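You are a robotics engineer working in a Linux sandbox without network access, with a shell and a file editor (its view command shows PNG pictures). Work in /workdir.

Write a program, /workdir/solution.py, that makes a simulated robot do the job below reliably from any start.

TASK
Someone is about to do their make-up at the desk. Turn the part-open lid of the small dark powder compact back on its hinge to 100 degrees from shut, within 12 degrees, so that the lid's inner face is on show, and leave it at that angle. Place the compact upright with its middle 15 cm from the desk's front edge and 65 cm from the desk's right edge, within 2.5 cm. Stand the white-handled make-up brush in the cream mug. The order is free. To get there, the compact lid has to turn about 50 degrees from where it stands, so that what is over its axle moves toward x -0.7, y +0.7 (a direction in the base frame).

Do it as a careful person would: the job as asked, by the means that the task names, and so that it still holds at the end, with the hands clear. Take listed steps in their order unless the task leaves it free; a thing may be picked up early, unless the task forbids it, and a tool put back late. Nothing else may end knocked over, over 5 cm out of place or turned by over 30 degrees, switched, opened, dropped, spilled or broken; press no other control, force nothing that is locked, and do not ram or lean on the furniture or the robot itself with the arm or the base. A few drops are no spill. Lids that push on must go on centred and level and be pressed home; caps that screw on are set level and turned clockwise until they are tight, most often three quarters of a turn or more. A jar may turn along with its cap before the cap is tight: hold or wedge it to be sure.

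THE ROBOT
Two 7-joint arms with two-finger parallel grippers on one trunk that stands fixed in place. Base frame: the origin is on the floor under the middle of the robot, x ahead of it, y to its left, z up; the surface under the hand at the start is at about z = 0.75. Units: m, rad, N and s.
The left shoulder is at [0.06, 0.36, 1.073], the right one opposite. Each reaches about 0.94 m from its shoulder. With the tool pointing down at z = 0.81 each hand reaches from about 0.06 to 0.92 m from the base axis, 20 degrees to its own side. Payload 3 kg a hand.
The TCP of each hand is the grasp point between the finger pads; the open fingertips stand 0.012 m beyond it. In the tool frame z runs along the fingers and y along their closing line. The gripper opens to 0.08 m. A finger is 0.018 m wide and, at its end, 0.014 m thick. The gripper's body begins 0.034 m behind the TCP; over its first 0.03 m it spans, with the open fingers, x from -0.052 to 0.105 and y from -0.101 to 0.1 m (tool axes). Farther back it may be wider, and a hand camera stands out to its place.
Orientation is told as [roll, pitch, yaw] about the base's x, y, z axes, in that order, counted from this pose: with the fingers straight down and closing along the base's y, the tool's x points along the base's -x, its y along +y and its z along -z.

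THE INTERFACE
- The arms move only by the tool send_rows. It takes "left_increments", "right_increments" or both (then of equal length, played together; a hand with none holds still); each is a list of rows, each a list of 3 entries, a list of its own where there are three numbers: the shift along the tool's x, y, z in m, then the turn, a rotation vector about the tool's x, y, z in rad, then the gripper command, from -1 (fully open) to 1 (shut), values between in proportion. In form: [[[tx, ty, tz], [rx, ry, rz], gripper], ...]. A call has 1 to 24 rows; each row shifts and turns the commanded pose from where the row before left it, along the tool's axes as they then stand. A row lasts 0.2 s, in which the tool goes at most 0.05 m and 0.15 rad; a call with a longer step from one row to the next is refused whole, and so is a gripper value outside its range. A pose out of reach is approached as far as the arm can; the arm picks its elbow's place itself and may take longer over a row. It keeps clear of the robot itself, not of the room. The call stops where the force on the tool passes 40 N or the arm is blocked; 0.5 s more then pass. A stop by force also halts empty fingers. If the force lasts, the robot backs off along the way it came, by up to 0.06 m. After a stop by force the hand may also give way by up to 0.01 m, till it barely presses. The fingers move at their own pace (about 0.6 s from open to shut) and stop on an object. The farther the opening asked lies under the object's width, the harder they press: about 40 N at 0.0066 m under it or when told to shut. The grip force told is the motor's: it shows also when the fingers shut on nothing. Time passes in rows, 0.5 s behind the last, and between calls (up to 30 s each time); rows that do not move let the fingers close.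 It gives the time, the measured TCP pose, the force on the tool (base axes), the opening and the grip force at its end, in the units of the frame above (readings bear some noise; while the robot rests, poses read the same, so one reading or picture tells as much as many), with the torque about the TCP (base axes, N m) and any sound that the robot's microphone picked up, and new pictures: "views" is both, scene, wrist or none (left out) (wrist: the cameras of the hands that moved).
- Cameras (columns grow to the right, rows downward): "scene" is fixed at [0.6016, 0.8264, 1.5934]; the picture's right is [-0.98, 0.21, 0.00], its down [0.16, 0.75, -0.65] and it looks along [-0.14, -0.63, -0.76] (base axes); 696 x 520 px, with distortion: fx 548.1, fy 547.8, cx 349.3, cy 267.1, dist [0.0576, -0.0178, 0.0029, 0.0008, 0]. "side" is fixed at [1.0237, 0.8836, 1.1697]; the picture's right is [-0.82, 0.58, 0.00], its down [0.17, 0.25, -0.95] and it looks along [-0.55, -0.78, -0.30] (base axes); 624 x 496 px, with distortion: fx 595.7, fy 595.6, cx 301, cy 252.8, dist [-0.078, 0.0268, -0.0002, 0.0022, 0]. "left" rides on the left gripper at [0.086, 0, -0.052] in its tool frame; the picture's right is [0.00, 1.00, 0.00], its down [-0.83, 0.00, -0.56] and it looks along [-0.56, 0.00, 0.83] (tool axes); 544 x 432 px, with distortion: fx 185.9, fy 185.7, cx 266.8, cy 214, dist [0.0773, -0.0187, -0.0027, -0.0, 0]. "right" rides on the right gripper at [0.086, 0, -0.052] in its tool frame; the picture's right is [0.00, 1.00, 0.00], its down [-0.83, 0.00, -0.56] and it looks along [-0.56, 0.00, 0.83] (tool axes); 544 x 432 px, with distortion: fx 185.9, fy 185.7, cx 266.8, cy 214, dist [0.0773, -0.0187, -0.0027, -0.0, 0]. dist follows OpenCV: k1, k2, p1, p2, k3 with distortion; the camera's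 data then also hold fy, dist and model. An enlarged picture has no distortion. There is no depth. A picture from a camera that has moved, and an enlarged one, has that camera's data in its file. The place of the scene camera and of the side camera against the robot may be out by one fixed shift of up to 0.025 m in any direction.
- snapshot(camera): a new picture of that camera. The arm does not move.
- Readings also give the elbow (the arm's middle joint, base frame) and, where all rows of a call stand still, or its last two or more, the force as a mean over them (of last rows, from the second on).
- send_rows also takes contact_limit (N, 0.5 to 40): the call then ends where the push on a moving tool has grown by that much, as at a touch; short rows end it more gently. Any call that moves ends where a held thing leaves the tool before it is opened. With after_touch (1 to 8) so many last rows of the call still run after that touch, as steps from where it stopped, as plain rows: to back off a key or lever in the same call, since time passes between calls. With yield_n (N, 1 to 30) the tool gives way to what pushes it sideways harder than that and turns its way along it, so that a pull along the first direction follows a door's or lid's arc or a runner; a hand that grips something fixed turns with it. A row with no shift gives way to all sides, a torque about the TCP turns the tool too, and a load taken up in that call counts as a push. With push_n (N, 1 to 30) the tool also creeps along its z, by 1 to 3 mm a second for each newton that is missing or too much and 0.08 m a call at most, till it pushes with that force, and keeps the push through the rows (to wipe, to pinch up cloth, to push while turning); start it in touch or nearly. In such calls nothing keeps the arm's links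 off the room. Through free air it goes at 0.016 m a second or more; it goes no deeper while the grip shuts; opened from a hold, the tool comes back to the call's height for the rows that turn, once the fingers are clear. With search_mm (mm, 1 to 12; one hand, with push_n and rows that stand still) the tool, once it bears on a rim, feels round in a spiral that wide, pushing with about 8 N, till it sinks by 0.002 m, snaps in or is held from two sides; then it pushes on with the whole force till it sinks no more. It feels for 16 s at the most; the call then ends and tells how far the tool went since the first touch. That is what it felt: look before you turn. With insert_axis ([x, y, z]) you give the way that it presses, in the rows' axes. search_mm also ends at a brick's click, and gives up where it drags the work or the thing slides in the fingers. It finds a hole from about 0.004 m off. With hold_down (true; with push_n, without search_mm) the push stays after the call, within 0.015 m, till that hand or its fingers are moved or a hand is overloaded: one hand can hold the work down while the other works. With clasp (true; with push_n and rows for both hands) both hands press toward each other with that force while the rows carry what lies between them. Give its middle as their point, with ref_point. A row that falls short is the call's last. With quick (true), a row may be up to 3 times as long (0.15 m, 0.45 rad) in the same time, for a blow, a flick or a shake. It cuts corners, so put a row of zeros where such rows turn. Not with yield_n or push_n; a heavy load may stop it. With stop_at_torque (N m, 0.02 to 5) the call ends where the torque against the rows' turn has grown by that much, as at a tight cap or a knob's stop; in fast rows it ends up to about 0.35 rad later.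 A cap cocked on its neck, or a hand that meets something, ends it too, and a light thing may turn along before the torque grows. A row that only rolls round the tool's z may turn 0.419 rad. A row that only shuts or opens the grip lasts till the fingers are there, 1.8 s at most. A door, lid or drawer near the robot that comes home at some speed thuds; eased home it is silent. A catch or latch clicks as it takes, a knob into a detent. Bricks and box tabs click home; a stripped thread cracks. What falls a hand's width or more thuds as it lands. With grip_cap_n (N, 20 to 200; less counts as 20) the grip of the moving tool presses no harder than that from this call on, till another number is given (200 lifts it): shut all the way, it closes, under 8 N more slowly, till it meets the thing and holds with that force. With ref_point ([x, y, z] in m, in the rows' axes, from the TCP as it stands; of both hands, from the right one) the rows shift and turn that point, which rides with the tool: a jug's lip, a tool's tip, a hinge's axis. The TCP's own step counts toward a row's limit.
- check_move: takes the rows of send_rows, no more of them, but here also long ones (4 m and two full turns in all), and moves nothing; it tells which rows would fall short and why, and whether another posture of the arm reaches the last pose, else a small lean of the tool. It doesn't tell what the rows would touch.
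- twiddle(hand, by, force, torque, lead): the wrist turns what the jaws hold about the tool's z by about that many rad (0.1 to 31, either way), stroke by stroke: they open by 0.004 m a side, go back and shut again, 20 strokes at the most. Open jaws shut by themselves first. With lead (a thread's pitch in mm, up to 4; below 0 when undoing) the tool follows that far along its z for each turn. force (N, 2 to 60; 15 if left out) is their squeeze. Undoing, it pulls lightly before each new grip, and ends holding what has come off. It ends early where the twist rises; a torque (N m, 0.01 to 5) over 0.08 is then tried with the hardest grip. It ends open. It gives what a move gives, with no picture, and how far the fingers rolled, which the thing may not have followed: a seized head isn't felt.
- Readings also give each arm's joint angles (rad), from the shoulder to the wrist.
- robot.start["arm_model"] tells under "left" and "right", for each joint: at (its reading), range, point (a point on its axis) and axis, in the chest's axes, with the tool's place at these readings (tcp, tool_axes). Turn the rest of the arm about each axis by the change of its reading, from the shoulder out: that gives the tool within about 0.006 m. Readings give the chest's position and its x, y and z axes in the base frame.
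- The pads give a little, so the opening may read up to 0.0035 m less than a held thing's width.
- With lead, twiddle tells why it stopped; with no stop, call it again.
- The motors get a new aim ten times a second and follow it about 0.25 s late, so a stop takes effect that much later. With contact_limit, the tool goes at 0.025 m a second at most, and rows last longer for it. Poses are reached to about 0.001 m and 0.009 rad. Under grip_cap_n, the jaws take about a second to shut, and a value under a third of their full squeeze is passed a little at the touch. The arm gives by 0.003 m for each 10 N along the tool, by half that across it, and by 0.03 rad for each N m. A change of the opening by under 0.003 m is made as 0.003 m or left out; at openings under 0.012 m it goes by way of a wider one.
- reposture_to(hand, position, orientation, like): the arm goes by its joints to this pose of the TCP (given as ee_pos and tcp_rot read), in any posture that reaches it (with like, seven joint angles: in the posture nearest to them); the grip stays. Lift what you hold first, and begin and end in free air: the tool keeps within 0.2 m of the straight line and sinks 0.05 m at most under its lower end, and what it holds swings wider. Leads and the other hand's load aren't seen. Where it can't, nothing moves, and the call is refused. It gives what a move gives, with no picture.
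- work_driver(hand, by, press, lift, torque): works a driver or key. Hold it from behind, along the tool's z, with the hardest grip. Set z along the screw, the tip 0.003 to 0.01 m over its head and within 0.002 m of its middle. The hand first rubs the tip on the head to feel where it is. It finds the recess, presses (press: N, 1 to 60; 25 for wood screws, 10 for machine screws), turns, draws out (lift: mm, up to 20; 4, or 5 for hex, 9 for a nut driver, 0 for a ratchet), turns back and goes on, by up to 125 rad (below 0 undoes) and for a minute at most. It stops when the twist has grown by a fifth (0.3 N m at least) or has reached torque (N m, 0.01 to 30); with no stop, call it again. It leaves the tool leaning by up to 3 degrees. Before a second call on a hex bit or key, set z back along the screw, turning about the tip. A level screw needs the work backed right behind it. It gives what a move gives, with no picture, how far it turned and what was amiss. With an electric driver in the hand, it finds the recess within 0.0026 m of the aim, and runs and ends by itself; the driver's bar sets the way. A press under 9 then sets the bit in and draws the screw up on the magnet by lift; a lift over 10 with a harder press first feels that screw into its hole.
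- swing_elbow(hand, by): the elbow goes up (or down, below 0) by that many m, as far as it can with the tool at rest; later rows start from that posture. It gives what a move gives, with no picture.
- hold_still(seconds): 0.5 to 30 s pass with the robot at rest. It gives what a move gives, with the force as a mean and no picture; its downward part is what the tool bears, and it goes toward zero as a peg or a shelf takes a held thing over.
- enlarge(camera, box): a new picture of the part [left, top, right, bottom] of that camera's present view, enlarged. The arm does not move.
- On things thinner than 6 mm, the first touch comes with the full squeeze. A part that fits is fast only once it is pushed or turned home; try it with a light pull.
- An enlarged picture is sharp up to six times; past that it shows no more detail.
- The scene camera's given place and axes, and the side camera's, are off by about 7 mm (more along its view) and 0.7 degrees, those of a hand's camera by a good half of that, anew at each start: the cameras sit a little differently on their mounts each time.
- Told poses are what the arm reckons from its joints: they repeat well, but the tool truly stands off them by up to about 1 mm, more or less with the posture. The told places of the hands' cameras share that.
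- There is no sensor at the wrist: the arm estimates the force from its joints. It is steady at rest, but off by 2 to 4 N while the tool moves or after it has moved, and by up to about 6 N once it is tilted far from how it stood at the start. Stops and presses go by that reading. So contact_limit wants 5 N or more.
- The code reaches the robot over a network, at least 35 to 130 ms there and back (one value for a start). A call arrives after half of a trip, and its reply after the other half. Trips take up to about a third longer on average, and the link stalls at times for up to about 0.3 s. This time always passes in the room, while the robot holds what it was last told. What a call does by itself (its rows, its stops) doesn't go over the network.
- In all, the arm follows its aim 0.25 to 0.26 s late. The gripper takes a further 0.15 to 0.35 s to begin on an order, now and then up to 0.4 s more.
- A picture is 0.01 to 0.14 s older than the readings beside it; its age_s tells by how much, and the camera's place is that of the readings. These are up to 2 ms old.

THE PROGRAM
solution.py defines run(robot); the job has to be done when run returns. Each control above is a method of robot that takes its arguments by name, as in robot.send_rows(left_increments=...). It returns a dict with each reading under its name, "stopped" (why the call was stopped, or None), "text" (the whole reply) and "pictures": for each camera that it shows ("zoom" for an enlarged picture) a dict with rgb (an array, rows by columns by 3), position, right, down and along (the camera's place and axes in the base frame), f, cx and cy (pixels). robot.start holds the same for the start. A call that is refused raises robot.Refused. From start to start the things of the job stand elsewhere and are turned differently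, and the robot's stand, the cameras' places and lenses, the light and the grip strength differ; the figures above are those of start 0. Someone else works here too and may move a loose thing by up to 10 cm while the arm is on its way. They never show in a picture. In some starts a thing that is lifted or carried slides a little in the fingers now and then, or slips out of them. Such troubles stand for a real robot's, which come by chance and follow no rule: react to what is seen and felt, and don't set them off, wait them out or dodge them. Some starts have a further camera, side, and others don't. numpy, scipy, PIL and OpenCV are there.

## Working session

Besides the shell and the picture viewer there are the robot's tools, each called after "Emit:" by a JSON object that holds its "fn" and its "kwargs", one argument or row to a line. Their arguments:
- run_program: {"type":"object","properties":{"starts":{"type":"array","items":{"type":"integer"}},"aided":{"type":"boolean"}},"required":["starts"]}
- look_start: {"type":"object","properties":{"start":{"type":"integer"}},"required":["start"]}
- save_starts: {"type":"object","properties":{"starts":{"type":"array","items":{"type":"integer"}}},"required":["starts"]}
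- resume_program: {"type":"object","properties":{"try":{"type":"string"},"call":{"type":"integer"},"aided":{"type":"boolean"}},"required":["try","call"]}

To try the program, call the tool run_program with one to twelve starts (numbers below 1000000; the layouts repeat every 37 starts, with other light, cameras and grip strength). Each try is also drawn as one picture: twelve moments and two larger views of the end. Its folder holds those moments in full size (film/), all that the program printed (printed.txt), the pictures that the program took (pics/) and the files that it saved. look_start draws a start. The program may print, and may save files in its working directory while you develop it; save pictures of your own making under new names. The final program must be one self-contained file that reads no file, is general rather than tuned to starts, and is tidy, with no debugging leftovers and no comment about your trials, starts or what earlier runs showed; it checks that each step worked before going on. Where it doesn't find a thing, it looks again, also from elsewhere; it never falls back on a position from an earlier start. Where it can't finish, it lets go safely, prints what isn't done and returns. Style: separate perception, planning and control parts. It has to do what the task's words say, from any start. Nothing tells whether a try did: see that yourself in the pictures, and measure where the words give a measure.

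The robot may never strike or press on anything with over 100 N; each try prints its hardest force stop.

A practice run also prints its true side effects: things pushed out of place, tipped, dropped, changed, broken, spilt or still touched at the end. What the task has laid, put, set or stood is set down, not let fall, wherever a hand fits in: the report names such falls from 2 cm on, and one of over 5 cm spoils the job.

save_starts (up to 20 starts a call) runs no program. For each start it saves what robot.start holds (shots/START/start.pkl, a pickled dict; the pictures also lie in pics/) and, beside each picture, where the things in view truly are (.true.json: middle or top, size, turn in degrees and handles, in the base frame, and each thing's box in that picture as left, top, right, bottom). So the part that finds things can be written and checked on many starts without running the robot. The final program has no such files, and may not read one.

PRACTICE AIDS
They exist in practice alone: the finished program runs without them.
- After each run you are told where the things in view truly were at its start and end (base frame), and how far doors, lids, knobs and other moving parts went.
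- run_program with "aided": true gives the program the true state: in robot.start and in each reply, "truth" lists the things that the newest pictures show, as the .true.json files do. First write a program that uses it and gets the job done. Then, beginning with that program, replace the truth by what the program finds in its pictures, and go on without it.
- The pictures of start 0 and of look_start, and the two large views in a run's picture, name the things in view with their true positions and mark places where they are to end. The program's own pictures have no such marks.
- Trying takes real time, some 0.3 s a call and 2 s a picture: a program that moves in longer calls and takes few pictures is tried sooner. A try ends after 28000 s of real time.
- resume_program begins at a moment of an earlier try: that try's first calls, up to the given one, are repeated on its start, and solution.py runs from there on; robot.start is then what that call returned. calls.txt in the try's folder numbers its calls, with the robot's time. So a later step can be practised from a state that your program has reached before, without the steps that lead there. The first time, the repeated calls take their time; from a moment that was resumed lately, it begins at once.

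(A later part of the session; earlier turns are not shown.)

```bash
cd /workdir && for s in 17 26; do echo == $s; grep -n -m1 -B9 -A12 "not where" runs/014_start$s/notes.txt | cut -c1-130; done; for s in 18 19 20; do echo == $s; sed -n '/turn_lid: done/,$p' runs/014_start$s/notes.txt | grep -v "mug\|brush" | cut -c1-130; done
```

```text
== 17
10-[9 4s] fit brush [ 0.8415 -0.0237  0.76  ] 160.2 stands False match 0.41 view 0.29 NO
11-[10 4s] fit brush [ 0.8253 -0.058   0.76  ] 132.8 stands False match 0.24 view 0.44 NO
12-[11 4s] fit brush [0.7075 0.1162 0.76  ] 176.3 stands False match 0.83 view 1.00 ok
13-[12 4s] fit compact 0.7513 0.0103 yaw -169.2 lid 49.9 match 0.97 view 0.90 ok
14-[18 20s] track brush [0.7103 0.1171 0.76  ] 176.0 stands False match 0.86 view 1.00 off 3.0
15-[18 20s] fit brush [0.7103 0.1171 0.76  ] 176.0 stands False match 0.86 view 1.00 ok
16-[19 20s] track mug 0.7487 0.2511 None match 0.81 view 1.00 off 2.6
17-[23 24s] track brush [0.708  0.1177 0.76  ] 175.5 stands False match 0.70 view 1.00 off 2.4
18-[23 24s] track mug 0.7503 0.2517 None match 0.42 view 0.97 off 1.8
19:[23 24s] >> stand_brush: the mug is not where it was
20-[32 36s] fit mug 0.7508 0.2503 None match 0.89 view 1.00 ok
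21-[33 36s] fit brush [0.7265 0.2545 0.8428] 173.9 stands True match 0.52 view 1.00 NO
22-[34 36s] fit brush [0.7968 0.0367 0.76  ] -144.7 stands False match 0.36 view 0.72 NO
23-[35 36s] fit brush [0.8024 0.0229 0.76  ] -155.3 stands False match 0.25 view 1.00 NO
24-[36 36s] fit brush [0.708  0.1164 0.76  ] 176.1 stands False match 0.85 view 1.00 ok
25-[37 36s] fit compact 0.7507 0.0103 yaw -168.4 lid 50.6 match 0.93 view 1.00 ok
26-[43 49s] track brush [0.7095 0.117  0.76  ] 176.2 stands False match 0.85 view 1.00 off 1.6
27-[43 49s] fit brush [0.7095 0.117  0.76  ] 176.2 stands False match 0.85 view 1.00 ok
28-[44 49s] track mug 0.7485 0.2512 None match 0.79 view 1.00 off 2.5
29-[48 52s] track brush [0.7061 0.1171 0.76  ] 177.0 stands False match 0.65 view 1.00 off 3.5
30-[48 52s] track mug 0.7507 0.2523 None match 0.38 view 0.99 off 2.0
31-[58 72s] truth makeup brush ((0.757, 0.25, 0.953), 2.0, 74, None)
== 26
12-[11 4s] fit brush [ 0.7552 -0.1118  0.76  ] -133.0 stands False match 0.20 view 0.85 NO
13-[12 4s] fit brush [ 0.7151 -0.2344  0.76  ] 105.6 stands False match 0.39 view 1.00 NO
14-[13 4s] fit brush [0.6888 0.1364 0.76  ] -134.8 stands False match 0.85 view 1.00 ok
15-[14 4s] fit compact 0.7053 -0.1883 yaw 94.5 lid 51.2 match 1.00 view 1.00 ok
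16-[20 23s] track brush [0.6877 0.1332 0.76  ] -133.9 stands False match 0.85 view 1.00 off 3.4
17-[20 23s] fit brush [0.6877 0.1332 0.76  ] -133.9 stands False match 0.85 view 1.00 ok
18-[21 23s] track mug 0.6520 0.3178 None match 0.96 view 0.72 off 3.7
19-[25 27s] track brush [0.6873 0.1331 0.76  ] -134.0 stands False match 0.52 view 1.00 off 0.4
20-[25 27s] track mug 0.6536 0.3181 None match 0.32 view 0.80 off 2.4
21:[25 27s] >> stand_brush: the mug is not where it was
22-[34 40s] fit mug 0.6533 0.3200 None match 0.87 view 1.00 ok
23-[35 40s] fit brush [0.6382 0.3001 0.8405] -117.2 stands True match 0.14 view 1.00 NO
24-[36 40s] fit brush [ 0.7039 -0.1332  0.76  ] -84.2 stands False match 0.24 view 1.00 NO
25-[37 40s] fit brush [ 0.7069 -0.2384  0.76  ] 98.6 stands False match 0.43 view 0.91 NO
26-[38 40s] fit brush [ 0.7496 -0.1969  0.76  ] 162.0 stands False match 0.19 view 1.00 NO
27-[39 40s] fit brush [ 0.7071 -0.2392  0.76  ] 98.7 stands False match 0.43 view 0.91 NO
28-[40 40s] fit brush [0.6881 0.1354 0.76  ] -134.2 stands False match 0.87 view 1.00 ok
29-[41 40s] fit compact 0.7045 -0.1880 yaw 94.8 lid 50.3 match 0.99 view 1.00 ok
30-[47 56s] track brush [0.6878 0.1329 0.76  ] -133.8 stands False match 0.86 view 1.00 off 2.6
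31-[47 56s] fit brush [0.6878 0.1329 0.76  ] -133.8 stands False match 0.86 view 1.00 ok
32-[48 56s] track mug 0.6524 0.3173 None match 0.97 view 0.72 off 2.9
33-[52 60s] track brush [0.687  0.1324 0.76  ] -133.4 stands False match 0.51 view 1.00 off 0.9
== 18
[63 94s] >> turn_lid: done
[69 104s] truth compact lid ((0.743, -0.221, 0.795), None, None, 98.6)
[69 104s] truth powder compact ((0.71, -0.242, 0.757), -58.0, 0, None)
[73 104s] fit compact 0.7097 -0.2402 yaw -58.5 lid 98.2 match 0.99 view 1.00 ok
[78 114s] fit compact 0.7093 -0.2417 yaw -58.0 lid 98.5 match 0.98 view 1.00 ok
[82 118s] track compact 0.7104 -0.2417 yaw -58.6 lid 100.2 match 1.00 view 1.00 off 1.1
[84 121s] truth compact lid ((0.714, -0.168, 0.795), None, None, 98.6)
[84 121s] truth powder compact ((0.677, -0.155, 0.757), -110.0, 0, None)
[84 121s] track compact 0.7070 -0.2422 yaw -50.7 lid 95.5 match 0.04 view 0.70 off 2.4
[85 123s] >> carry_compact: the compact is not where it was
[94 133s] fit compact 0.7229 -0.1866 yaw 122.3 lid 64.8 match 0.23 view 1.00 NO
[95 133s] fit compact 0.6770 -0.1526 yaw -108.6 lid 98.7 match 1.00 view 1.00 ok
[100 147s] fit compact 0.6773 -0.1538 yaw -109.8 lid 98.6 match 0.97 view 1.00 ok
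[104 150s] track compact 0.6781 -0.1547 yaw -110.2 lid 101.9 match 1.00 view 1.00 off 1.1
[106 154s] track compact 0.6794 -0.1558 yaw -109.9 lid 100.2 match 0.82 view 0.75 off 2.8
[110 161s] stopped: stopped in row 3 (right hand): the force on the tool changed by as much as was asked; the commanded pose now l
[110 161s] set_down 1.3 gap 0.0616
[113 165s] >> carry_compact: done
[118 175s] truth compact lid ((0.677, -0.011, 0.795), None, None, 98.6)
[118 175s] truth powder compact ((0.64, 0.002, 0.757), -110.0, 0, None)
[122 175s] fit compact 0.6424 0.0050 yaw -108.9 lid 97.6 match 0.99 view 1.00 ok
[122 175s] >> The job is done.
== 19
[87 127s] >> turn_lid: done
[92 137s] truth compact lid ((0.655, 0.063, 0.795), None, None, 99.7)
[96 137s] fit compact 0.6347 0.0268 yaw -35.7 lid 100.1 match 0.92 view 1.00 ok
[101 151s] fit compact 0.6313 0.0300 yaw -36.4 lid 99.3 match 1.00 view 1.00 ok
[105 154s] truth compact lid ((0.71, 0.119, 0.795), None, None, 99.7)
[105 154s] truth powder compact ((0.695, 0.082, 0.757), -21.0, 0, None)
[105 154s] track compact 0.6438 0.0211 yaw -38.6 lid 93.0 match 0.05 view 1.00 off 15.3
[105 154s] >> carry_compact: the compact is not where it was
[110 164s] truth compact lid ((0.715, 0.126, 0.795), None, None, 99.7)
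[110 164s] truth powder compact ((0.703, 0.088, 0.757), -18.0, 0, None)
[114 164s] fit compact 0.6476 0.0832 yaw 18.8 lid 96.8 match 0.14 view 1.00 NO
[116 164s] fit compact 0.6686 0.4408 yaw 137.4 lid 59.5 match 0.47 view 1.00 NO
[117 164s] fit compact 0.7058 0.0846 yaw -18.8 lid 100.0 match 0.93 view 0.79 ok
[117 164s] >> carry_compact: there is no grasp on the compact
[122 187s] fit compact 0.7016 0.0884 yaw -18.3 lid 99.4 match 0.99 view 1.00 ok
[126 189s] track compact 0.7024 0.0880 yaw -18.0 lid 99.8 match 0.74 view 1.00 off 0.9
[128 193s] track compact 0.7038 0.0871 yaw -17.4 lid 99.0 match 0.99 view 1.00 off 2.6
[134 202s] >> draw_compact: done
[139 214s] truth compact lid ((0.601, -0.011, 0.794), None, None, 100.7)
[139 214s] truth powder compact ((0.589, -0.049, 0.757), -17.0, 0, None)
[143 214s] fit compact 0.5874 -0.0477 yaw -17.6 lid 100.9 match 0.94 view 1.00 ok
[143 214s] >> The job is done.
== 20
[70 114s] >> turn_lid: done
[76 124s] truth compact lid ((0.739, -0.254, 0.795), None, None, 96.4)
[80 124s] fit compact 0.7013 -0.2512 yaw -99.0 lid 95.4 match 1.00 view 1.00 ok
[85 134s] fit compact 0.7003 -0.2499 yaw -100.1 lid 95.9 match 1.00 view 1.00 ok
[89 138s] track compact 0.7006 -0.2499 yaw -98.9 lid 102.0 match 1.00 view 1.00 off 0.3
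[91 141s] track compact 0.7003 -0.2488 yaw -99.4 lid 101.7 match 0.78 view 0.74 off 1.1
[95 150s] stopped: stopped in row 3 (right hand): the force on the tool changed by as much as was asked; the commanded pose now l
[95 150s] set_down 0.8 gap 0.0612
[98 154s] >> carry_compact: done
[103 163s] truth compact lid ((0.724, -0.065, 0.795), None, None, 96.4)
[103 163s] truth powder compact ((0.686, -0.062, 0.757), -94.0, 0, None)
[107 163s] fit compact 0.6858 -0.0654 yaw -94.8 lid 95.3 match 0.95 view 1.00 ok
[112 174s] fit compact 0.6853 -0.0638 yaw -93.8 lid 95.8 match 1.00 view 1.00 ok
[116 178s] track compact 0.6860 -0.0638 yaw -94.2 lid 101.0 match 1.00 view 1.00 off 0.7
[118 181s] track compact 0.6861 -0.0634 yaw -94.3 lid 101.1 match 0.79 view 0.74 off 0.9
[122 188s] stopped: stopped in row 3 (right hand): the force on the tool changed by as much as was asked; the commanded pose now l
[122 188s] set_down -0.1 gap 0.0612
[125 192s] >> carry_compact: done
[130 201s] truth compact lid ((0.728, -0.057, 0.795), None, None, 96.5)
[130 201s] truth powder compact ((0.69, -0.055, 0.757), -94.0, 0, None)
[134 201s] fit compact 0.6909 -0.0582 yaw -94.8 lid 95.3 match 0.95 view 1.00 ok
[134 201s] >> The job is done.
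```

Emit:
{"fn": "run_program", "kwargs": {
  "starts": [27,28,29,30,31,32,33,34,35,36],
  "aided": true
}}

```text
start 27: the program ran to its end; ended at 163 s after 105 calls; force stops 0; side effects: none; picture: runs/015_start27/film.png
truly, at the start (base frame, m): compact lid middle [0.594, -0.313, 0.791], turned to 49.9 degrees (shut 0.0, open 115.0); powder compact middle [0.608, -0.315, 0.757], turned 84.0 degrees; desk front top [0.57, -0.07, 0.75], turned -90.0 degrees; makeup brush middle [0.589, 0.081, 0.766], turned 12.0 degrees; mug middle [0.535, 0.342, 0.797], turned 108.0 degrees; bedside cabinet middle [1.098, -0.868, 0.25], turned -90.0 degrees; tissue middle [0.858, 0.18, 0.754], its own corners [[0.81, 0.279, 0.75], [0.779, 0.093, 0.754], [0.838, 0.162, 0.761], [0.947, 0.254, 0.751]], 85% lying open
truly, at the end (base frame, m): compact lid middle [0.548, -0.048, 0.794], turned to 101.1 degrees (shut 0.0, open 115.0); powder compact middle [0.589, -0.052, 0.757], turned 85.0 degrees; desk front top [0.57, -0.07, 0.75], turned -90.0 degrees; makeup brush middle [0.553, 0.328, 0.834], turned 12.0 degrees; mug middle [0.535, 0.342, 0.797], turned 108.0 degrees; bedside cabinet middle [1.098, -0.868, 0.25], turned -90.0 degrees; pocket tissue pack middle [0.818, 0.352, 0.761], turned 10.0 degrees; left desk drawer middle [0.64, 0.296, 0.649], slid to 0.0 (shut 0.0, open 0.35); right desk drawer middle [0.64, -0.353, 0.649], slid to 0.0 (shut 0.0, open 0.35); tissue middle [0.858, 0.18, 0.754], its own corners [[0.81, 0.279, 0.75], [0.779, 0.093, 0.754], [0.838, 0.162, 0.761], [0.947, 0.254, 0.751]], 85% lying open
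truly, parts that move: compact lid turns from 0 (shut) to 115 (open) degrees: 49.9 at the start, 49.8 to 101.1 on the way, 101.1 at the end; left desk drawer slides from 0 (shut) to 350 (open) mm: 0 at the start, 0 to 0 on the way, 0 at the end; right desk drawer slides from 0 (shut) to 350 (open) mm: 0 at the start, 0 to 0 on the way, 0 at the end; hand soap pump slides from 0 (shut) to 13 (open) mm: -0 at the start, -0 to -0 on the way, -0 at the end
stand_brush: done
turn_lid: done
carry_compact: done
The job is done.

start 28: the program ran to its end; ended at 159 s after 108 calls; force stops 0; side effects: none; picture: runs/015_start28/film.png
truly, at the start (base frame, m): compact lid middle [0.72, -0.091, 0.791], turned to 49.9 degrees (shut 0.0, open 115.0); powder compact middle [0.707, -0.085, 0.757], turned -113.0 degrees; desk front top [0.62, -0.02, 0.75], turned -90.0 degrees; makeup brush middle [0.631, 0.136, 0.766], turned 24.0 degrees; mug middle [0.656, 0.457, 0.797], turned -144.0 degrees; bedside cabinet middle [1.148, -0.818, 0.25], turned -90.0 degrees
truly, at the end (base frame, m): compact lid middle [0.678, -0.016, 0.794], turned to 101.5 degrees (shut 0.0, open 115.0); powder compact middle [0.64, -0.001, 0.757], turned -112.0 degrees; desk front top [0.62, -0.02, 0.75], turned -90.0 degrees; makeup brush middle [0.681, 0.475, 0.834], turned 20.0 degrees; mug middle [0.656, 0.457, 0.797], turned -144.0 degrees; bedside cabinet middle [1.148, -0.818, 0.25], turned -90.0 degrees; pocket tissue pack middle [0.868, 0.402, 0.761], turned 10.0 degrees; right desk drawer middle [0.69, -0.303, 0.649], slid to 0.0 (shut 0.0, open 0.35); tissue middle [0.908, 0.229, 0.754], its own corners [[0.86, 0.329, 0.75], [0.829, 0.143, 0.754],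 [0.888, 0.212, 0.761], [0.997, 0.304, 0.751]], 85% lying open; left desk drawer middle [0.69, 0.346, 0.649], slid to 0.0 (shut 0.0, open 0.35)
truly, parts that move: compact lid turns from 0 (shut) to 115 (open) degrees: 49.9 at the start, 49.8 to 101.6 on the way, 101.5 at the end; right desk drawer slides from 0 (shut) to 350 (open) mm: 0 at the start, 0 to 0 on the way, 0 at the end; left desk drawer slides from 0 (shut) to 350 (open) mm: 0 at the start, 0 to 0 on the way, 0 at the end; hand soap pump slides from 0 (shut) to 13 (open) mm: -0 at the start, -0 to -0 on the way, -0 at the end
stand_brush: done
turn_lid: done
carry_compact: done
The job is done.

start 29: the program ran to its end; ended at 230 s after 174 calls; force stops 0; side effects: none; picture: runs/015_start29/film.png
truly, at the start (base frame, m): compact lid middle [0.653, -0.102, 0.791], turned to 49.9 degrees (shut 0.0, open 115.0); powder compact middle [0.667, -0.101, 0.757], turned 94.0 degrees; desk front top [0.57, -0.02, 0.75], turned -90.0 degrees; makeup brush middle [0.539, 0.137, 0.766], turned -140.0 degrees; mug middle [0.49, 0.304, 0.797], turned -4.0 degrees; bedside cabinet middle [1.098, -0.818, 0.25], turned -90.0 degrees; pocket tissue pack middle [0.818, 0.402, 0.761], turned 10.0 degrees; tissue middle [0.858, 0.229, 0.754], its own corners [[0.81, 0.329, 0.75], [0.779, 0.143, 0.754], [0.838, 0.212, 0.761], [0.947, 0.304, 0.751]], 85% lying open; left desk drawer middle [0.64, 0.346, 0.649], slid to 0.0 (shut 0.0, open 0.35)
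truly, at the end (base frame, m): compact lid middle [0.551, -0.009, 0.794], turned to 100.7 degrees (shut 0.0, open 115.0); powder compact middle [0.592, -0.011, 0.757], turned 88.0 degrees; desk front top [0.57, -0.02, 0.75], turned -90.0 degrees; makeup brush middle [0.485, 0.302, 0.834], turned 0.0 degrees; mug middle [0.49, 0.304, 0.797], turned -4.0 degrees; pocket tissue pack middle [0.818, 0.402, 0.761], turned 10.0 degrees; travel pot lid middle [0.78, 0.65, 0.783], turned -90.0 degrees; travel pot middle [0.78, 0.65, 0.768], turned -90.0 degrees; crumpled tissue middle [0.872, 0.019, 0.757], its own corners [[0.805, 0.032, 0.76], [0.858, -0.046, 0.758], [0.938, -0.001, 0.756], [0.903, 0.086, 0.755]], 74% lying open; sponge middle [0.53, 0.69, 0.766]; travel pot lid middle [0.8, 0.72, 0.783], turned -90.0 degrees; blue bottle cap middle [0.947, 0.454, 0.756], turned -90.0 degrees; travel pot middle [0.8, 0.72, 0.768], turned -90.0 degrees; tissue middle [0.858, 0.229, 0.754], its own corners [[0.81, 0.329, 0.75], [0.779, 0.143, 0.754], [0.838, 0.212, 0.761], [0.947, 0.304, 0.751]], 85% lying open; left desk drawer middle [0.64, 0.346, 0.649], slid to 0.0 (shut 0.0, open 0.35); powder brush middle [1.048, 0.422, 0.812], turned -86.0 degrees
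truly, parts that move: compact lid turns from 0 (shut) to 115 (open) degrees: 49.9 at the start, 49.9 to 100.7 on the way, 100.7 at the end; left desk drawer slides from 0 (shut) to 350 (open) mm: 0 at the start, 0 to 0 on the way, 0 at the end; hand soap pump slides from 0 (shut) to 13 (open) mm: -0 at the start, -0 to -0 on the way, -0 at the end; right desk drawer slides from 0 (shut) to 350 (open) mm: 0 at the start, 0 to 0 on the way, 0 at the end
stand_brush: the mug is not where it was
stand_brush: done
turn_lid: done
carry_compact: done
The job is done.

start 30: the program ran to its end; ended at 210 s after 133 calls; force stops 0; side effects: none; picture: runs/015_start30/film.png
truly, at the start (base frame, m): compact lid middle [0.753, -0.158, 0.791], turned to 49.9 degrees (shut 0.0, open 115.0); powder compact middle [0.764, -0.15, 0.757], turned 125.0 degrees; desk front top [0.67, -0.07, 0.75], turned -90.0 degrees; makeup brush middle [0.702, 0.182, 0.766], turned -142.0 degrees; mug middle [0.762, 0.396, 0.797], turned 19.0 degrees; bedside cabinet middle [1.198, -0.868, 0.25], turned -90.0 degrees
truly, at the end (base frame, m): compact lid middle [0.665, -0.086, 0.794], turned to 104.2 degrees (shut 0.0, open 115.0); powder compact middle [0.689, -0.052, 0.757], turned 146.0 degrees; desk front top [0.67, -0.07, 0.75], turned -90.0 degrees; makeup brush middle [0.757, 0.393, 0.833], turned 20.0 degrees; mug middle [0.762, 0.396, 0.797], turned 19.0 degrees; bedside cabinet middle [1.198, -0.868, 0.25], turned -90.0 degrees; pocket tissue pack middle [0.918, 0.352, 0.761], turned 10.0 degrees; left desk drawer middle [0.74, 0.296, 0.649], slid to 0.0 (shut 0.0, open 0.35); right desk drawer middle [0.74, -0.353, 0.649], slid to 0.0 (shut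 0.0, open 0.35); tissue middle [0.958, 0.179, 0.754], its own corners [[0.91, 0.279, 0.75], [0.879, 0.093, 0.754], [0.938, 0.162, 0.761], [1.047, 0.254, 0.751]], 85% lying open
truly, parts that move: compact lid turns from 0 (shut) to 115 (open) degrees: 49.9 at the start, 49.8 to 104.2 on the way, 104.2 at the end; right desk drawer slides from 0 (shut) to 350 (open) mm: 0 at the start, 0 to 0 on the way, 0 at the end; left desk drawer slides from 0 (shut) to 350 (open) mm: 0 at the start, 0 to 0 on the way, 0 at the end; sprayer button slides from 0 (shut) to 4 (open) mm: -0 at the start, -0 to -0 on the way, -0 at the end; laptop lid turns from 0 (shut) to 135 (open) degrees: -0 at the start, -0 to -0 on the way, -0 at the end
stand_brush: done
turn_lid: done
carry_compact: the hand met something on its way to the compact
carry_compact: done
The job is done.

start 31: the program ran to its end; ended at 196 s after 130 calls; force stops 0; side effects: none; picture: runs/015_start31/film.png
truly, at the start (base frame, m): compact lid middle [0.679, -0.07, 0.791], turned to 49.9 degrees (shut 0.0, open 115.0); powder compact middle [0.679, -0.056, 0.757], turned -178.0 degrees; desk front top [0.57, -0.12, 0.75], turned -90.0 degrees; makeup brush middle [0.567, 0.082, 0.766], turned 114.0 degrees; mug middle [0.488, 0.313, 0.797], turned 152.0 degrees; bedside cabinet middle [1.098, -0.918, 0.25], turned -90.0 degrees; pocket tissue pack middle [0.818, 0.302, 0.761], turned 10.0 degrees
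truly, at the end (base frame, m): compact lid middle [0.594, -0.135, 0.794], turned to 101.5 degrees (shut 0.0, open 115.0); powder compact middle [0.588, -0.095, 0.757], turned -171.0 degrees; desk front top [0.57, -0.12, 0.75], turned -90.0 degrees; makeup brush middle [0.509, 0.318, 0.833], turned 72.0 degrees; mug middle [0.488, 0.313, 0.797], turned 152.0 degrees; bedside cabinet middle [1.098, -0.918, 0.25], turned -90.0 degrees; pocket tissue pack middle [0.818, 0.302, 0.761], turned 10.0 degrees; left desk drawer middle [0.64, 0.246, 0.649], slid to 0.0 (shut 0.0, open 0.35); right desk drawer middle [0.64, -0.403, 0.649], slid to 0.0 (shut 0.0, open 0.35); sponge middle [0.53, 0.59, 0.766]
truly, parts that move: compact lid turns from 0 (shut) to 115 (open) degrees: 49.9 at the start, 49.7 to 101.5 on the way, 101.5 at the end; right desk drawer slides from 0 (shut) to 350 (open) mm: 0 at the start, 0 to 0 on the way, 0 at the end; left desk drawer slides from 0 (shut) to 350 (open) mm: 0 at the start, 0 to 0 on the way, 0 at the end; laptop lid turns from 0 (shut) to 135 (open) degrees: -0 at the start, -0 to -0 on the way, -0 at the end
stand_brush: done
turn_lid: done
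carry_compact: done
carry_compact: done
The job is done.

start 32: the program ran to its end; ended at 189 s after 125 calls; force stops 0; side effects: none; picture: runs/015_start32/film.png
truly, at the start (base frame, m): compact lid middle [0.653, -0.236, 0.791], turned to 49.9 degrees (shut 0.0, open 115.0); powder compact middle [0.661, -0.225, 0.757], turned 143.0 degrees; desk front top [0.62, -0.12, 0.75], turned -90.0 degrees; makeup brush middle [0.511, 0.129, 0.766], turned 98.0 degrees; mug middle [0.659, 0.38, 0.797], turned 14.0 degrees; bedside cabinet middle [1.148, -0.918, 0.25], turned -90.0 degrees
truly, at the end (base frame, m): compact lid middle [0.622, -0.136, 0.795], turned to 98.8 degrees (shut 0.0, open 115.0); powder compact middle [0.639, -0.1, 0.757], turned 155.0 degrees; desk front top [0.62, -0.12, 0.75], turned -90.0 degrees; makeup brush middle [0.654, 0.379, 0.834], turned 18.0 degrees; mug middle [0.659, 0.38, 0.797], turned 14.0 degrees; bedside cabinet middle [1.148, -0.918, 0.25], turned -90.0 degrees; pocket tissue pack middle [0.868, 0.302, 0.761], turned 10.0 degrees; left desk drawer middle [0.69, 0.246, 0.649], slid to 0.0 (shut 0.0, open 0.35); right desk drawer middle [0.69, -0.403, 0.649], slid to 0.0 (shut 0.0, open 0.35); sponge middle [0.58, 0.59, 0.766]
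truly, parts that move: compact lid turns from 0 (shut) to 115 (open) degrees: 49.9 at the start, 49.8 to 98.8 on the way, 98.8 at the end; left desk drawer slides from 0 (shut) to 350 (open) mm: 0 at the start, 0 to 0 on the way, 0 at the end; right desk drawer slides from 0 (shut) to 350 (open) mm: 0 at the start, 0 to 0 on the way, 0 at the end
stand_brush: done
turn_lid: the compact is not where it was
turn_lid: done
carry_compact: done
The job is done.

start 33: the program ran to its end; ended at 247 s after 159 calls; force stops 0; side effects: none; picture: runs/015_start33/film.png
truly, at the start (base frame, m): compact lid middle [0.734, -0.239, 0.791], turned to 49.9 degrees (shut 0.0, open 115.0); powder compact middle [0.737, -0.225, 0.757], turned 169.0 degrees; desk front top [0.67, -0.07, 0.75], turned -90.0 degrees; makeup brush middle [0.622, 0.199, 0.766], turned -119.0 degrees; mug middle [0.779, 0.12, 0.797], turned 89.0 degrees; bedside cabinet middle [1.198, -0.868, 0.25], turned -90.0 degrees
truly, at the end (base frame, m): compact lid middle [0.68, -0.084, 0.795], turned to 97.0 degrees (shut 0.0, open 115.0); powder compact middle [0.688, -0.046, 0.757], turned 168.0 degrees; desk front top [0.67, -0.07, 0.75], turned -90.0 degrees; makeup brush middle [0.791, 0.101, 0.834], turned 3.0 degrees; mug middle [0.779, 0.12, 0.797], turned 89.0 degrees; bedside cabinet middle [1.198, -0.868, 0.25], turned -90.0 degrees; pocket tissue pack middle [0.918, 0.352, 0.761], turned 10.0 degrees; right desk drawer middle [0.74, -0.353, 0.649], slid to 0.0 (shut 0.0, open 0.35); left desk drawer middle [0.74, 0.296, 0.649], slid to 0.0 (shut 0.0, open 0.35); tissue middle [0.958, 0.18, 0.754], its own corners [[0.91, 0.279, 0.75], [0.879, 0.093,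 0.754], [0.938, 0.162, 0.761], [1.047, 0.254, 0.751]], 85% lying open
truly, parts that move: compact lid turns from 0 (shut) to 115 (open) degrees: 49.9 at the start, 49.4 to 97 on the way, 97 at the end; left desk drawer slides from 0 (shut) to 350 (open) mm: 0 at the start, 0 to 0 on the way, 0 at the end; right desk drawer slides from 0 (shut) to 350 (open) mm: 0 at the start, 0 to 0 on the way, 0 at the end; laptop lid turns from 0 (shut) to 135 (open) degrees: -0 at the start, -0 to -0 on the way, -0 at the end; sprayer button slides from 0 (shut) to 4 (open) mm: -0 at the start, -0 to -0 on the way, -0 at the end; hand soap pump slides from 0 (shut) to 13 (open) mm: -0 at the start, -0 to -0 on the way, -0 at the end
stand_brush: the mug is not where it was
stand_brush: done
turn_lid: done
carry_compact: done
The job is done.

start 34: the program ran to its end; ended at 145 s after 102 calls; force stops 0; side effects: none; picture: runs/015_start34/film.png
truly, at the start (base frame, m): compact lid middle [0.694, -0.15, 0.791], turned to 49.9 degrees (shut 0.0, open 115.0); powder compact middle [0.68, -0.15, 0.757], turned -90.0 degrees; desk front top [0.62, -0.02, 0.75], turned -90.0 degrees; makeup brush middle [0.571, 0.105, 0.766], turned 144.0 degrees; mug middle [0.555, 0.354, 0.797], turned -40.0 degrees; bedside cabinet middle [1.148, -0.818, 0.25], turned -90.0 degrees; pocket tissue pack middle [0.868, 0.402, 0.761], turned 10.0 degrees; left desk drawer middle [0.69, 0.346, 0.649], slid to 0.0 (shut 0.0, open 0.35); tissue middle [0.908, 0.23, 0.754], its own corners [[0.86, 0.329, 0.75], [0.829, 0.143, 0.754], [0.888, 0.212, 0.761], [0.997, 0.304, 0.751]], 85% lying open
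truly, at the end (base frame, m): compact lid middle [0.677, 0.002, 0.795], turned to 98.9 degrees (shut 0.0, open 115.0); powder compact middle [0.638, 0.002, 0.757], turned -90.0 degrees; desk front top [0.62, -0.02, 0.75], turned -90.0 degrees; makeup brush middle [0.552, 0.371, 0.834], turned 22.0 degrees; mug middle [0.555, 0.354, 0.797], turned -40.0 degrees; bedside cabinet middle [1.148, -0.818, 0.25], turned -90.0 degrees; pocket tissue pack middle [0.868, 0.402, 0.761], turned 10.0 degrees; right desk drawer middle [0.69, -0.303, 0.649], slid to 0.0 (shut 0.0, open 0.35); left desk drawer middle [0.69, 0.346, 0.649], slid to 0.0 (shut 0.0, open 0.35); tissue middle [0.908, 0.23, 0.754], its own corners [[0.86, 0.329, 0.75], [0.829, 0.143, 0.754], [0.888, 0.212, 0.761], [0.997, 0.304, 0.751]], 85% lying open
truly, parts that move: compact lid turns from 0 (shut) to 115 (open) degrees: 49.9 at the start, 49.8 to 99.3 on the way, 98.9 at the end; left desk drawer slides from 0 (shut) to 350 (open) mm: 0 at the start, 0 to 0 on the way, 0 at the end; right desk drawer slides from 0 (shut) to 350 (open) mm: 0 at the start, 0 to 0 on the way, 0 at the end; sprayer button slides from 0 (shut) to 4 (open) mm: -0 at the start, -0 to -0 on the way, -0 at the end
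stand_brush: done
turn_lid: done
carry_compact: done
The job is done.

start 35: the program ran to its end; ended at 228 s after 153 calls; force stops 0; side effects: none; picture: runs/015_start35/film.png
truly, at the start (base frame, m): compact lid middle [0.668, -0.144, 0.791], turned to 49.9 degrees (shut 0.0, open 115.0); powder compact middle [0.654, -0.142, 0.757], turned -98.0 degrees; desk front top [0.62, -0.07, 0.75], turned -90.0 degrees; makeup brush middle [0.732, 0.036, 0.766], turned 68.0 degrees; mug middle [0.566, 0.099, 0.797], turned 83.0 degrees; bedside cabinet middle [1.148, -0.868, 0.25], turned -90.0 degrees; right desk drawer middle [0.69, -0.353, 0.649], slid to 0.0 (shut 0.0, open 0.35)
truly, at the end (base frame, m): compact lid middle [0.657, -0.017, 0.795], turned to 98.6 degrees (shut 0.0, open 115.0); powder compact middle [0.638, -0.052, 0.757], turned -28.0 degrees; desk front top [0.62, -0.07, 0.75], turned -90.0 degrees; makeup brush middle [0.565, 0.095, 0.833], turned 110.0 degrees; mug middle [0.566, 0.099, 0.797], turned 83.0 degrees; bedside cabinet middle [1.148, -0.868, 0.25], turned -90.0 degrees; pocket tissue pack middle [0.868, 0.352, 0.761], turned 10.0 degrees; tissue middle [0.908, 0.179, 0.754], its own corners [[0.86, 0.279, 0.75], [0.829, 0.093, 0.754], [0.888, 0.162, 0.761], [0.997, 0.254, 0.751]], 85% lying open
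truly, parts that move: compact lid turns from 0 (shut) to 115 (open) degrees: 49.9 at the start, 49.9 to 99.1 on the way, 98.6 at the end; right desk drawer slides from 0 (shut) to 350 (open) mm: 0 at the start, 0 to 0 on the way, 0 at the end; left desk drawer slides from 0 (shut) to 350 (open) mm: 0 at the start, 0 to 0 on the way, 0 at the end; laptop lid turns from 0 (shut) to 135 (open) degrees: -0 at the start, -0 to -0 on the way, -0 at the end; sprayer button slides from 0 (shut) to 4 (open) mm: -0 at the start, -0 to -0 on the way, -0 at the end
stand_brush: done
turn_lid: done
carry_compact: the hand met something on its way to the compact
carry_compact: the compact did not get to its place
carry_compact: done
The job is done.

start 36: the program ran to its end; ended at 170 s after 108 calls; force stops 0; side effects: none; picture: runs/015_start36/film.png
truly, at the start (base frame, m): compact lid middle [0.717, -0.002, 0.791], turned to 49.9 degrees (shut 0.0, open 115.0); powder compact middle [0.73, -0.005, 0.757], turned 75.0 degrees; desk front top [0.62, -0.07, 0.75], turned -90.0 degrees; makeup brush middle [0.517, -0.059, 0.766], turned 82.0 degrees; mug middle [0.652, 0.42, 0.797], turned 170.0 degrees; bedside cabinet middle [1.148, -0.868, 0.25], turned -90.0 degrees
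truly, at the end (base frame, m): compact lid middle [0.597, -0.039, 0.794], turned to 101.5 degrees (shut 0.0, open 115.0); powder compact middle [0.636, -0.05, 0.757], turned 75.0 degrees; desk front top [0.62, -0.07, 0.75], turned -90.0 degrees; makeup brush middle [0.682, 0.421, 0.834], turned 20.0 degrees; mug middle [0.653, 0.42, 0.797], turned 170.0 degrees; bedside cabinet middle [1.148, -0.868, 0.25], turned -90.0 degrees; pocket tissue pack middle [0.868, 0.352, 0.761], turned 10.0 degrees; right desk drawer middle [0.69, -0.353, 0.649], slid to 0.0 (shut 0.0, open 0.35); left desk drawer middle [0.69, 0.296, 0.649], slid to 0.0 (shut 0.0, open 0.35); tissue middle [0.908, 0.179, 0.754], its own corners [[0.86, 0.279, 0.75], [0.829, 0.093, 0.754], [0.888, 0.162, 0.761], [0.997, 0.254, 0.751]], 85% lying open
truly, parts that move: compact lid turns from 0 (shut) to 115 (open) degrees: 49.9 at the start, 49.9 to 101.5 on the way, 101.5 at the end; right desk drawer slides from 0 (shut) to 350 (open) mm: 0 at the start, 0 to 0 on the way, 0 at the end; left desk drawer slides from 0 (shut) to 350 (open) mm: 0 at the start, 0 to 0 on the way, 0 at the end; laptop lid turns from 0 (shut) to 135 (open) degrees: -0 at the start, -0 to -0 on the way, -0 at the end
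stand_brush: done
turn_lid: done
carry_compact: there is no grasp on the compact
draw_compact: done
The job is done.
```

```bash
cd /workdir && echo == 29; cut -c1-120 runs/015_start29/notes.txt | grep -v "fit \[" | head -90
```

```text
== 29
[5 4s] truth compact lid ((0.653, -0.102, 0.791), None, None, 49.9)
[5 4s] truth powder compact ((0.667, -0.101, 0.757), 94.0, 0, None)
[5 4s] truth makeup brush ((0.539, 0.137, 0.766), -140.0, 0, None)
[5 4s] truth mug ((0.49, 0.304, 0.797), -4.0, 0, None)
[6 4s] desk [ 0.5882 -0.0037  0.75  ]
[7 4s] fit mug 0.4702 0.3050 None match 0.64 view 1.00 ok
[8 4s] fit brush [0.4799 0.3003 0.8374] -17.0 stands True match 0.39 view 1.00 NO
[9 4s] fit brush [ 0.703  -0.0681  0.76  ] -144.0 stands False match 0.25 view 1.00 NO
[10 4s] fit brush [ 0.6745 -0.1517  0.76  ] 94.8 stands False match 0.35 view 1.00 NO
[11 4s] fit brush [0.5384 0.1358 0.76  ] -140.3 stands False match 0.87 view 1.00 ok
[12 4s] fit compact 0.6639 -0.1040 yaw 96.3 lid 47.6 match 1.00 view 1.00 ok
[17 21s] track brush [0.538  0.1359 0.76  ] -140.3 stands False match 0.87 view 1.00 off 0.4
[17 21s] fit brush [0.538  0.1359 0.76  ] -140.3 stands False match 0.87 view 1.00 ok
[18 21s] track mug 0.4709 0.3037 None match 0.70 view 1.00 off 1.5
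[22 25s] track brush [0.538  0.1355 0.76  ] -140.3 stands False match 0.65 view 1.00 off 0.5
[22 25s] track mug 0.4722 0.3061 None match 0.36 view 0.91 off 2.3
[22 25s] >> stand_brush: the mug is not where it was
[30 36s] fit mug 0.4710 0.3055 None match 0.70 view 1.00 ok
[31 36s] fit brush [0.4596 0.2797 0.836 ] -117.8 stands True match 0.18 view 1.00 NO
[32 36s] fit brush [ 0.7339 -0.121   0.76  ] 178.1 stands False match 0.32 view 0.51 NO
[33 36s] fit brush [ 0.6823 -0.1522  0.76  ] 98.9 stands False match 0.36 view 1.00 NO
[34 36s] fit brush [0.5392 0.1364 0.76  ] -140.1 stands False match 0.88 view 1.00 ok
[35 36s] fit compact 0.6642 -0.1042 yaw 91.8 lid 49.2 match 1.00 view 1.00 ok
[40 50s] track brush [0.5383 0.1361 0.76  ] -140.4 stands False match 0.87 view 1.00 off 1.0
[40 50s] fit brush [0.5383 0.1361 0.76  ] -140.4 stands False match 0.87 view 1.00 ok
[41 50s] track mug 0.4713 0.3037 None match 0.69 view 1.00 off 1.8
[45 54s] track brush [0.5376 0.1357 0.76  ] -139.9 stands False match 0.62 view 1.00 off 0.8
[45 54s] track mug 0.4720 0.3054 None match 0.45 view 0.90 off 1.0
[53 71s] truth makeup brush ((0.477, 0.305, 0.958), 1.0, 74, None)
[53 71s] track mug 0.4721 0.3074 None match 0.83 view 1.00 off 2.2
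[53 71s] fit mug 0.4721 0.3074 None match 0.83 view 1.00 ok
[54 76s] stopped: stopped in row 24 (right hand): the force on the tool changed by as much as was asked; the commanded p
[54 76s] set_down -3.6 gap 0.0178
[55 76s] truth makeup brush ((0.479, 0.306, 0.843), 2.0, 73, None)
[55 76s] track mug 0.4726 0.3074 None match 0.89 view 0.56 off 2.5
[55 76s] fit mug 0.4726 0.3074 None match 0.89 view 0.56 ok
[59 81s] truth makeup brush ((0.485, 0.302, 0.834), 0.0, 53, None)
[59 81s] fit brush [0.4887 0.3036 0.8319] -3.6 stands True match 0.79 view 1.00 ok
[59 81s] >> stand_brush: done
[68 96s] fit mug 0.4701 0.3056 None match 0.55 view 1.00 NO
[69 96s] fit mug 0.4710 0.3054 None match 0.57 view 1.00 NO
[70 96s] fit mug 0.7460 -0.6182 None match 0.43 view 0.56 NO
[71 96s] fit mug 0.6289 -0.1469 None match 0.35 view 1.00 NO
[72 96s] fit mug 0.6203 -0.2022 None match 0.01 view 0.61 NO
[73 96s] fit brush [ 0.7372 -0.1106  0.76  ] -171.2 stands False match 0.35 view 0.50 NO
[74 96s] fit brush [ 0.6821 -0.1528  0.76  ] 98.8 stands False match 0.35 view 1.00 NO
[75 96s] fit brush [0.4762 0.3068 0.76  ] 5.1 stands False match 0.39 view 1.00 NO
[76 96s] fit brush [0.446  0.3709 0.76  ] -89.5 stands False match 0.35 view 1.00 NO
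[77 96s] fit compact 0.6637 -0.1042 yaw 91.7 lid 49.0 match 1.00 view 1.00 ok
[84 108s] fit mug 0.4698 0.3033 None match 0.77 view 1.00 ok
[85 108s] fit brush [0.4862 0.3023 0.8286] -6.9 stands True match 0.52 view 1.00 ok
[91 123s] fit compact 0.6668 -0.1009 yaw 94.8 lid 49.7 match 0.96 view 1.00 ok
[95 126s] track compact 0.6667 -0.1013 yaw 93.7 lid 49.1 match 1.00 view 1.00 off 0.5
[97 129s] track compact 0.6667 -0.1021 yaw 93.6 lid 49.2 match 0.90 view 1.00 off 1.2
[103 139s] >> turn_lid: done
[109 153s] truth compact lid ((0.627, -0.104, 0.794), None, None, 100.6)
[109 153s] truth powder compact ((0.667, -0.101, 0.757), 95.0, 0, None)
[111 153s] fit mug 0.4707 0.3056 None match 0.56 view 1.00 NO
[112 153s] fit mug 0.4710 0.3056 None match 0.58 view 1.00 NO
[113 153s] fit mug 0.7455 -0.6150 None match 0.44 view 0.55 NO
[114 153s] fit mug 0.7398 -0.5294 None match 0.48 view 0.19 NO
[115 153s] fit brush [0.4745 0.3066 0.76  ] 1.5 stands False match 0.38 view 1.00 NO
[116 153s] fit brush [0.4502 0.3724 0.76  ] -84.7 stands False match 0.36 view 1.00 NO
[117 153s] fit brush [ 0.715  -0.0454  0.76  ] -165.7 stands False match 0.23 view 0.87 NO
[118 153s] fit brush [ 0.7057 -0.0534  0.76  ] -140.0 stands False match 0.26 view 0.81 NO
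[119 153s] fit brush [ 0.7215 -0.1221  0.76  ] 179.3 stands False match 0.32 view 0.60 NO
[120 153s] fit brush [ 0.6519 -0.1697  0.76  ] 101.2 stands False match 0.22 view 1.00 NO
[121 153s] fit compact 0.6640 -0.1036 yaw 91.8 lid 100.5 match 0.87 view 1.00 ok
[128 170s] fit mug 0.4700 0.3029 None match 0.76 view 1.00 ok
[129 170s] fit brush [0.4866 0.3019 0.8293] -6.5 stands True match 0.55 view 1.00 ok
[135 185s] fit compact 0.6672 -0.1006 yaw 94.5 lid 99.8 match 0.96 view 1.00 ok
[139 188s] track compact 0.6671 -0.1003 yaw 94.2 lid 109.9 match 0.93 view 1.00 off 0.3
[141 191s] track compact 0.6677 -0.1012 yaw 93.8 lid 108.7 match 0.94 view 0.69 off 0.7
[145 198s] stopped: stopped in row 3 (right hand): the force on the tool changed by as much as was asked; the commanded 
[145 198s] set_down 0.1 gap 0.0614
[148 202s] >> carry_compact: done
[154 216s] truth compact lid ((0.551, -0.009, 0.794), None, None, 100.7)
[154 216s] truth powder compact ((0.592, -0.011, 0.757), 88.0, 0, None)
[156 216s] fit mug 0.4701 0.3056 None match 0.54 view 1.00 NO
[157 216s] fit mug 0.4702 0.3055 None match 0.55 view 1.00 NO
[158 216s] fit mug 0.7448 -0.6174 None match 0.39 view 0.59 NO
[159 216s] fit mug 0.7445 -0.5266 None match 0.53 view 0.18 NO
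[160 216s] fit brush [0.4764 0.3069 0.76  ] 5.1 stands False match 0.39 view 1.00 NO
[161 216s] fit brush [0.45   0.3725 0.76  ] -84.5 stands False match 0.37 view 1.00 NO
[162 216s] fit brush [ 0.5628 -0.0768  0.76  ] 98.2 stands False match 0.24 view 1.00 NO
[163 216s] fit brush [0.5625 0.0443 0.76  ] -92.9 stands False match 0.24 view 1.00 NO
[164 216s] fit brush [0.5613 0.0211 0.76  ] -93.4 stands False match 0.27 view 1.00 NO
[165 216s] fit brush [ 0.5627 -0.0778  0.76  ] 96.5 stands False match 0.24 view 1.00 NO
[166 216s] fit compact 0.5922 -0.0108 yaw 87.5 lid 100.3 match 0.99 view 1.00 ok
[173 230s] fit mug 0.4698 0.3030 None match 0.77 view 1.00 ok
```

```bash
cd /workdir && for s in 33; do echo == $s; grep -n -m1 -B6 -A22 "not where" runs/015_start$s/notes.txt | cut -c1-130; done; for s in 30 35; do echo == $s; sed -n '/turn_lid: done/,$p' runs/015_start$s/notes.txt | grep -v "mug\|brush" | cut -c1-150; done
```

```text
== 33
22-[33 40s] check: right hand would fall short: row 10, 11, 12, 13, 14, 20, 21, 22, 23, 24 (row 10: the arm is stretched; short by
23-[39 52s] truth makeup brush ((0.779, 0.105, 0.956), 49.0, 74, None)
24-[39 52s] track mug 0.7758 0.1074 None match 0.42 view 1.00 off 8.4
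25-[39 52s] fit mug 0.7758 0.1074 None match 0.42 view 1.00 NO
26-[45 69s] stopped: stopped in row 5 (right hand): the force on the tool changed by as much as was asked; the commanded pose now 
27-[45 69s] set_down -1.7 gap 0.0184
28:[48 73s] >> stand_brush: the mug is not where it was
29-[55 85s] truth makeup brush ((0.655, -0.049, 0.766), -179.0, 0, None)
30-[57 85s] fit mug 0.7793 0.1012 None match 0.89 view 0.71 ok
31-[58 85s] fit brush [0.7579 0.1213 0.8392] 140.3 stands True match 0.59 view 0.69 NO
32-[59 85s] fit brush [0.7856 0.1296 0.8406] 82.5 stands True match 0.03 view 0.38 NO
33-[60 85s] fit brush [ 0.8073 -0.1842  0.76  ] -139.3 stands False match 0.29 view 0.74 NO
34-[61 85s] fit brush [ 0.6498 -0.0525  0.76  ] -178.5 stands False match 0.76 view 1.00 ok
35-[62 85s] fit compact 0.7337 -0.2273 yaw 164.6 lid 46.0 match 1.00 view 1.00 ok
36-[68 99s] track brush [ 0.6546 -0.0495  0.76  ] -179.4 stands False match 0.84 view 1.00 off 5.8
37-[68 99s] fit brush [ 0.6546 -0.0495  0.76  ] -179.4 stands False match 0.84 view 1.00 ok
38-[69 99s] track mug 0.7781 0.1022 None match 0.86 view 0.59 off 1.5
39-[73 103s] track brush [ 0.6541 -0.0494  0.76  ] -179.0 stands False match 0.58 view 1.00 off 0.5
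40-[73 103s] track mug 0.7799 0.1033 None match 0.29 view 0.77 off 2.1
41-[83 124s] truth makeup brush ((0.784, 0.101, 0.953), 1.0, 74, None)
42-[83 124s] track mug 0.7817 0.1027 None match 0.96 view 1.00 off 2.8
43-[83 124s] fit mug 0.7817 0.1027 None match 0.96 view 1.00 ok
44-[84 130s] stopped: stopped in row 24 (left hand): the force on the tool changed by as much as was asked; the commanded pose now
45-[84 130s] set_down 0.1 gap 0.0188
46-[85 130s] truth makeup brush ((0.784, 0.1, 0.843), 2.0, 73, None)
47-[85 130s] track mug 0.7817 0.1030 None match 0.95 view 0.57 off 3.0
48-[85 130s] fit mug 0.7817 0.1030 None match 0.95 view 0.57 ok
49-[89 134s] truth makeup brush ((0.791, 0.101, 0.834), 3.0, 53, None)
50-[89 134s] fit brush [0.7955 0.1023 0.8308] 2.7 stands True match 0.87 view 1.00 ok
== 30
[70 103s] >> turn_lid: done
[76 114s] truth compact lid ((0.729, -0.175, 0.794), None, None, 103.7)
[76 114s] truth powder compact ((0.764, -0.151, 0.757), 125.0, 0, None)
[80 114s] fit compact 0.7626 -0.1528 yaw 125.8 lid 103.1 match 0.86 view 0.96 ok
[86 134s] fit compact 0.7636 -0.1503 yaw 125.3 lid 102.4 match 0.97 view 1.00 ok
[90 138s] track compact 0.7639 -0.1497 yaw 125.4 lid 113.4 match 1.00 view 1.00 off 0.7
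[91 141s] stopped: stopped in row 14 (right hand): the force on the tool changed by as much as was asked; the commanded pose now 
[92 142s] stopped: stopped in row 3 (right hand): the force on the tool changed by as much as was asked; the commanded pose now l
[93 144s] >> carry_compact: the hand met something on its way to the compact
[94 144s] check: right hand would fall short: row 10, 11, 12, 13, 14, 15, 16, 17, 18, 19, 20, 21, 22, 23, 24 (row 10: joint 7 at its end (1 is at the 
[100 159s] truth compact lid ((0.73, -0.125, 0.794), None, None, 104.1)
[100 159s] truth powder compact ((0.754, -0.09, 0.757), 146.0, 0, None)
[104 159s] fit compact 0.7522 -0.0973 yaw 137.3 lid 67.8 match 0.62 view 1.00 NO
[105 159s] fit compact 0.7513 -0.0973 yaw 146.8 lid 97.2 match 0.59 view 1.00 NO
[106 159s] fit compact 0.7528 -0.0924 yaw 146.6 lid 103.0 match 0.87 view 1.00 ok
[111 182s] fit compact 0.7536 -0.0909 yaw 145.6 lid 103.5 match 0.98 view 1.00 ok
[115 186s] track compact 0.7535 -0.0910 yaw 145.7 lid 103.5 match 0.97 view 1.00 off 0.2
[117 189s] track compact 0.7536 -0.0912 yaw 146.1 lid 103.9 match 0.45 view 0.71 off 0.3
[121 196s] stopped: stopped in row 3 (right hand): the force on the tool changed by as much as was asked; the commanded pose now l
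[121 196s] set_down -1.2 gap 0.0614
[124 199s] >> carry_compact: done
[129 209s] truth compact lid ((0.665, -0.086, 0.794), None, None, 104.2)
[129 209s] truth powder compact ((0.689, -0.052, 0.757), 146.0, 0, None)
[133 209s] fit compact 0.6883 -0.0542 yaw 146.0 lid 103.4 match 0.90 view 1.00 ok
[133 209s] >> The job is done.
== 35
[64 91s] >> turn_lid: done
[69 100s] truth compact lid ((0.695, -0.147, 0.795), None, None, 98.8)
[69 100s] truth powder compact ((0.656, -0.142, 0.757), -97.0, 0, None)
[73 100s] fit compact 0.6584 -0.1434 yaw -97.7 lid 97.9 match 0.99 view 1.00 ok
[79 115s] fit compact 0.6554 -0.1439 yaw -97.7 lid 98.7 match 1.00 view 1.00 ok
[83 118s] track compact 0.6564 -0.1437 yaw -97.4 lid 98.4 match 0.99 view 1.00 off 1.0
[84 122s] stopped: stopped in row 14 (right hand): the force on the tool changed by as much as was asked; the commanded pose now 
[85 123s] stopped: stopped in row 3 (right hand): the force on the tool changed by as much as was asked; the commanded pose now l
[86 124s] >> carry_compact: the hand met something on its way to the compact
[92 138s] truth compact lid ((0.676, -0.216, 0.795), None, None, 98.2)
[92 138s] truth powder compact ((0.638, -0.227, 0.757), -73.0, 0, None)
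[96 138s] fit compact 0.6780 -0.1946 yaw 158.3 lid 92.3 match 0.27 view 1.00 NO
[97 138s] fit compact 0.6328 -0.1871 yaw 17.3 lid 56.3 match 0.46 view 1.00 NO
[98 138s] fit compact 0.6403 -0.2279 yaw -73.6 lid 97.5 match 1.00 view 1.00 ok
[103 156s] fit compact 0.6388 -0.2270 yaw -73.7 lid 97.5 match 1.00 view 1.00 ok
[107 159s] track compact 0.6381 -0.2268 yaw -73.9 lid 101.9 match 1.00 view 1.00 off 0.7
[109 163s] track compact 0.6382 -0.2267 yaw -73.7 lid 102.4 match 0.86 view 0.72 off 0.7
[112 169s] stopped: stopped in row 10 (right hand): the held thing left the tool; the commanded pose is now the measured one
[113 170s] stopped: stopped in row 2 (right hand): the force on the tool changed by as much as was asked; the commanded pose now l
[113 170s] set_down 12.2 gap 0.0
[116 174s] >> carry_compact: the compact did not get to its place
[121 184s] truth compact lid ((0.673, -0.097, 0.795), None, None, 98.5)
[121 184s] truth powder compact ((0.639, -0.118, 0.757), -58.0, 0, None)
[125 184s] fit compact 0.6587 -0.1783 yaw 134.4 lid 75.7 match 0.13 view 1.00 NO
[126 184s] fit compact 0.6420 -0.1192 yaw -58.5 lid 97.8 match 0.99 view 1.00 ok
[131 199s] fit compact 0.6397 -0.1179 yaw -58.6 lid 97.7 match 1.00 view 1.00 ok
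[135 202s] track compact 0.6391 -0.1181 yaw -58.8 lid 101.9 match 1.00 view 1.00 off 0.6
[137 206s] track compact 0.6387 -0.1179 yaw -59.1 lid 104.9 match 0.86 view 0.72 off 1.0
[141 212s] stopped: stopped in row 3 (right hand): the force on the tool changed by as much as was asked; the commanded pose now l
[141 212s] set_down -0.1 gap 0.0613
[144 216s] >> carry_compact: done
[149 227s] truth compact lid ((0.657, -0.017, 0.795), None, None, 98.6)
[149 227s] truth powder compact ((0.638, -0.052, 0.757), -28.0, 0, None)
[153 227s] fit compact 0.6411 -0.0529 yaw -28.3 lid 98.1 match 0.94 view 1.00 ok
[153 227s] >> The job is done.
```

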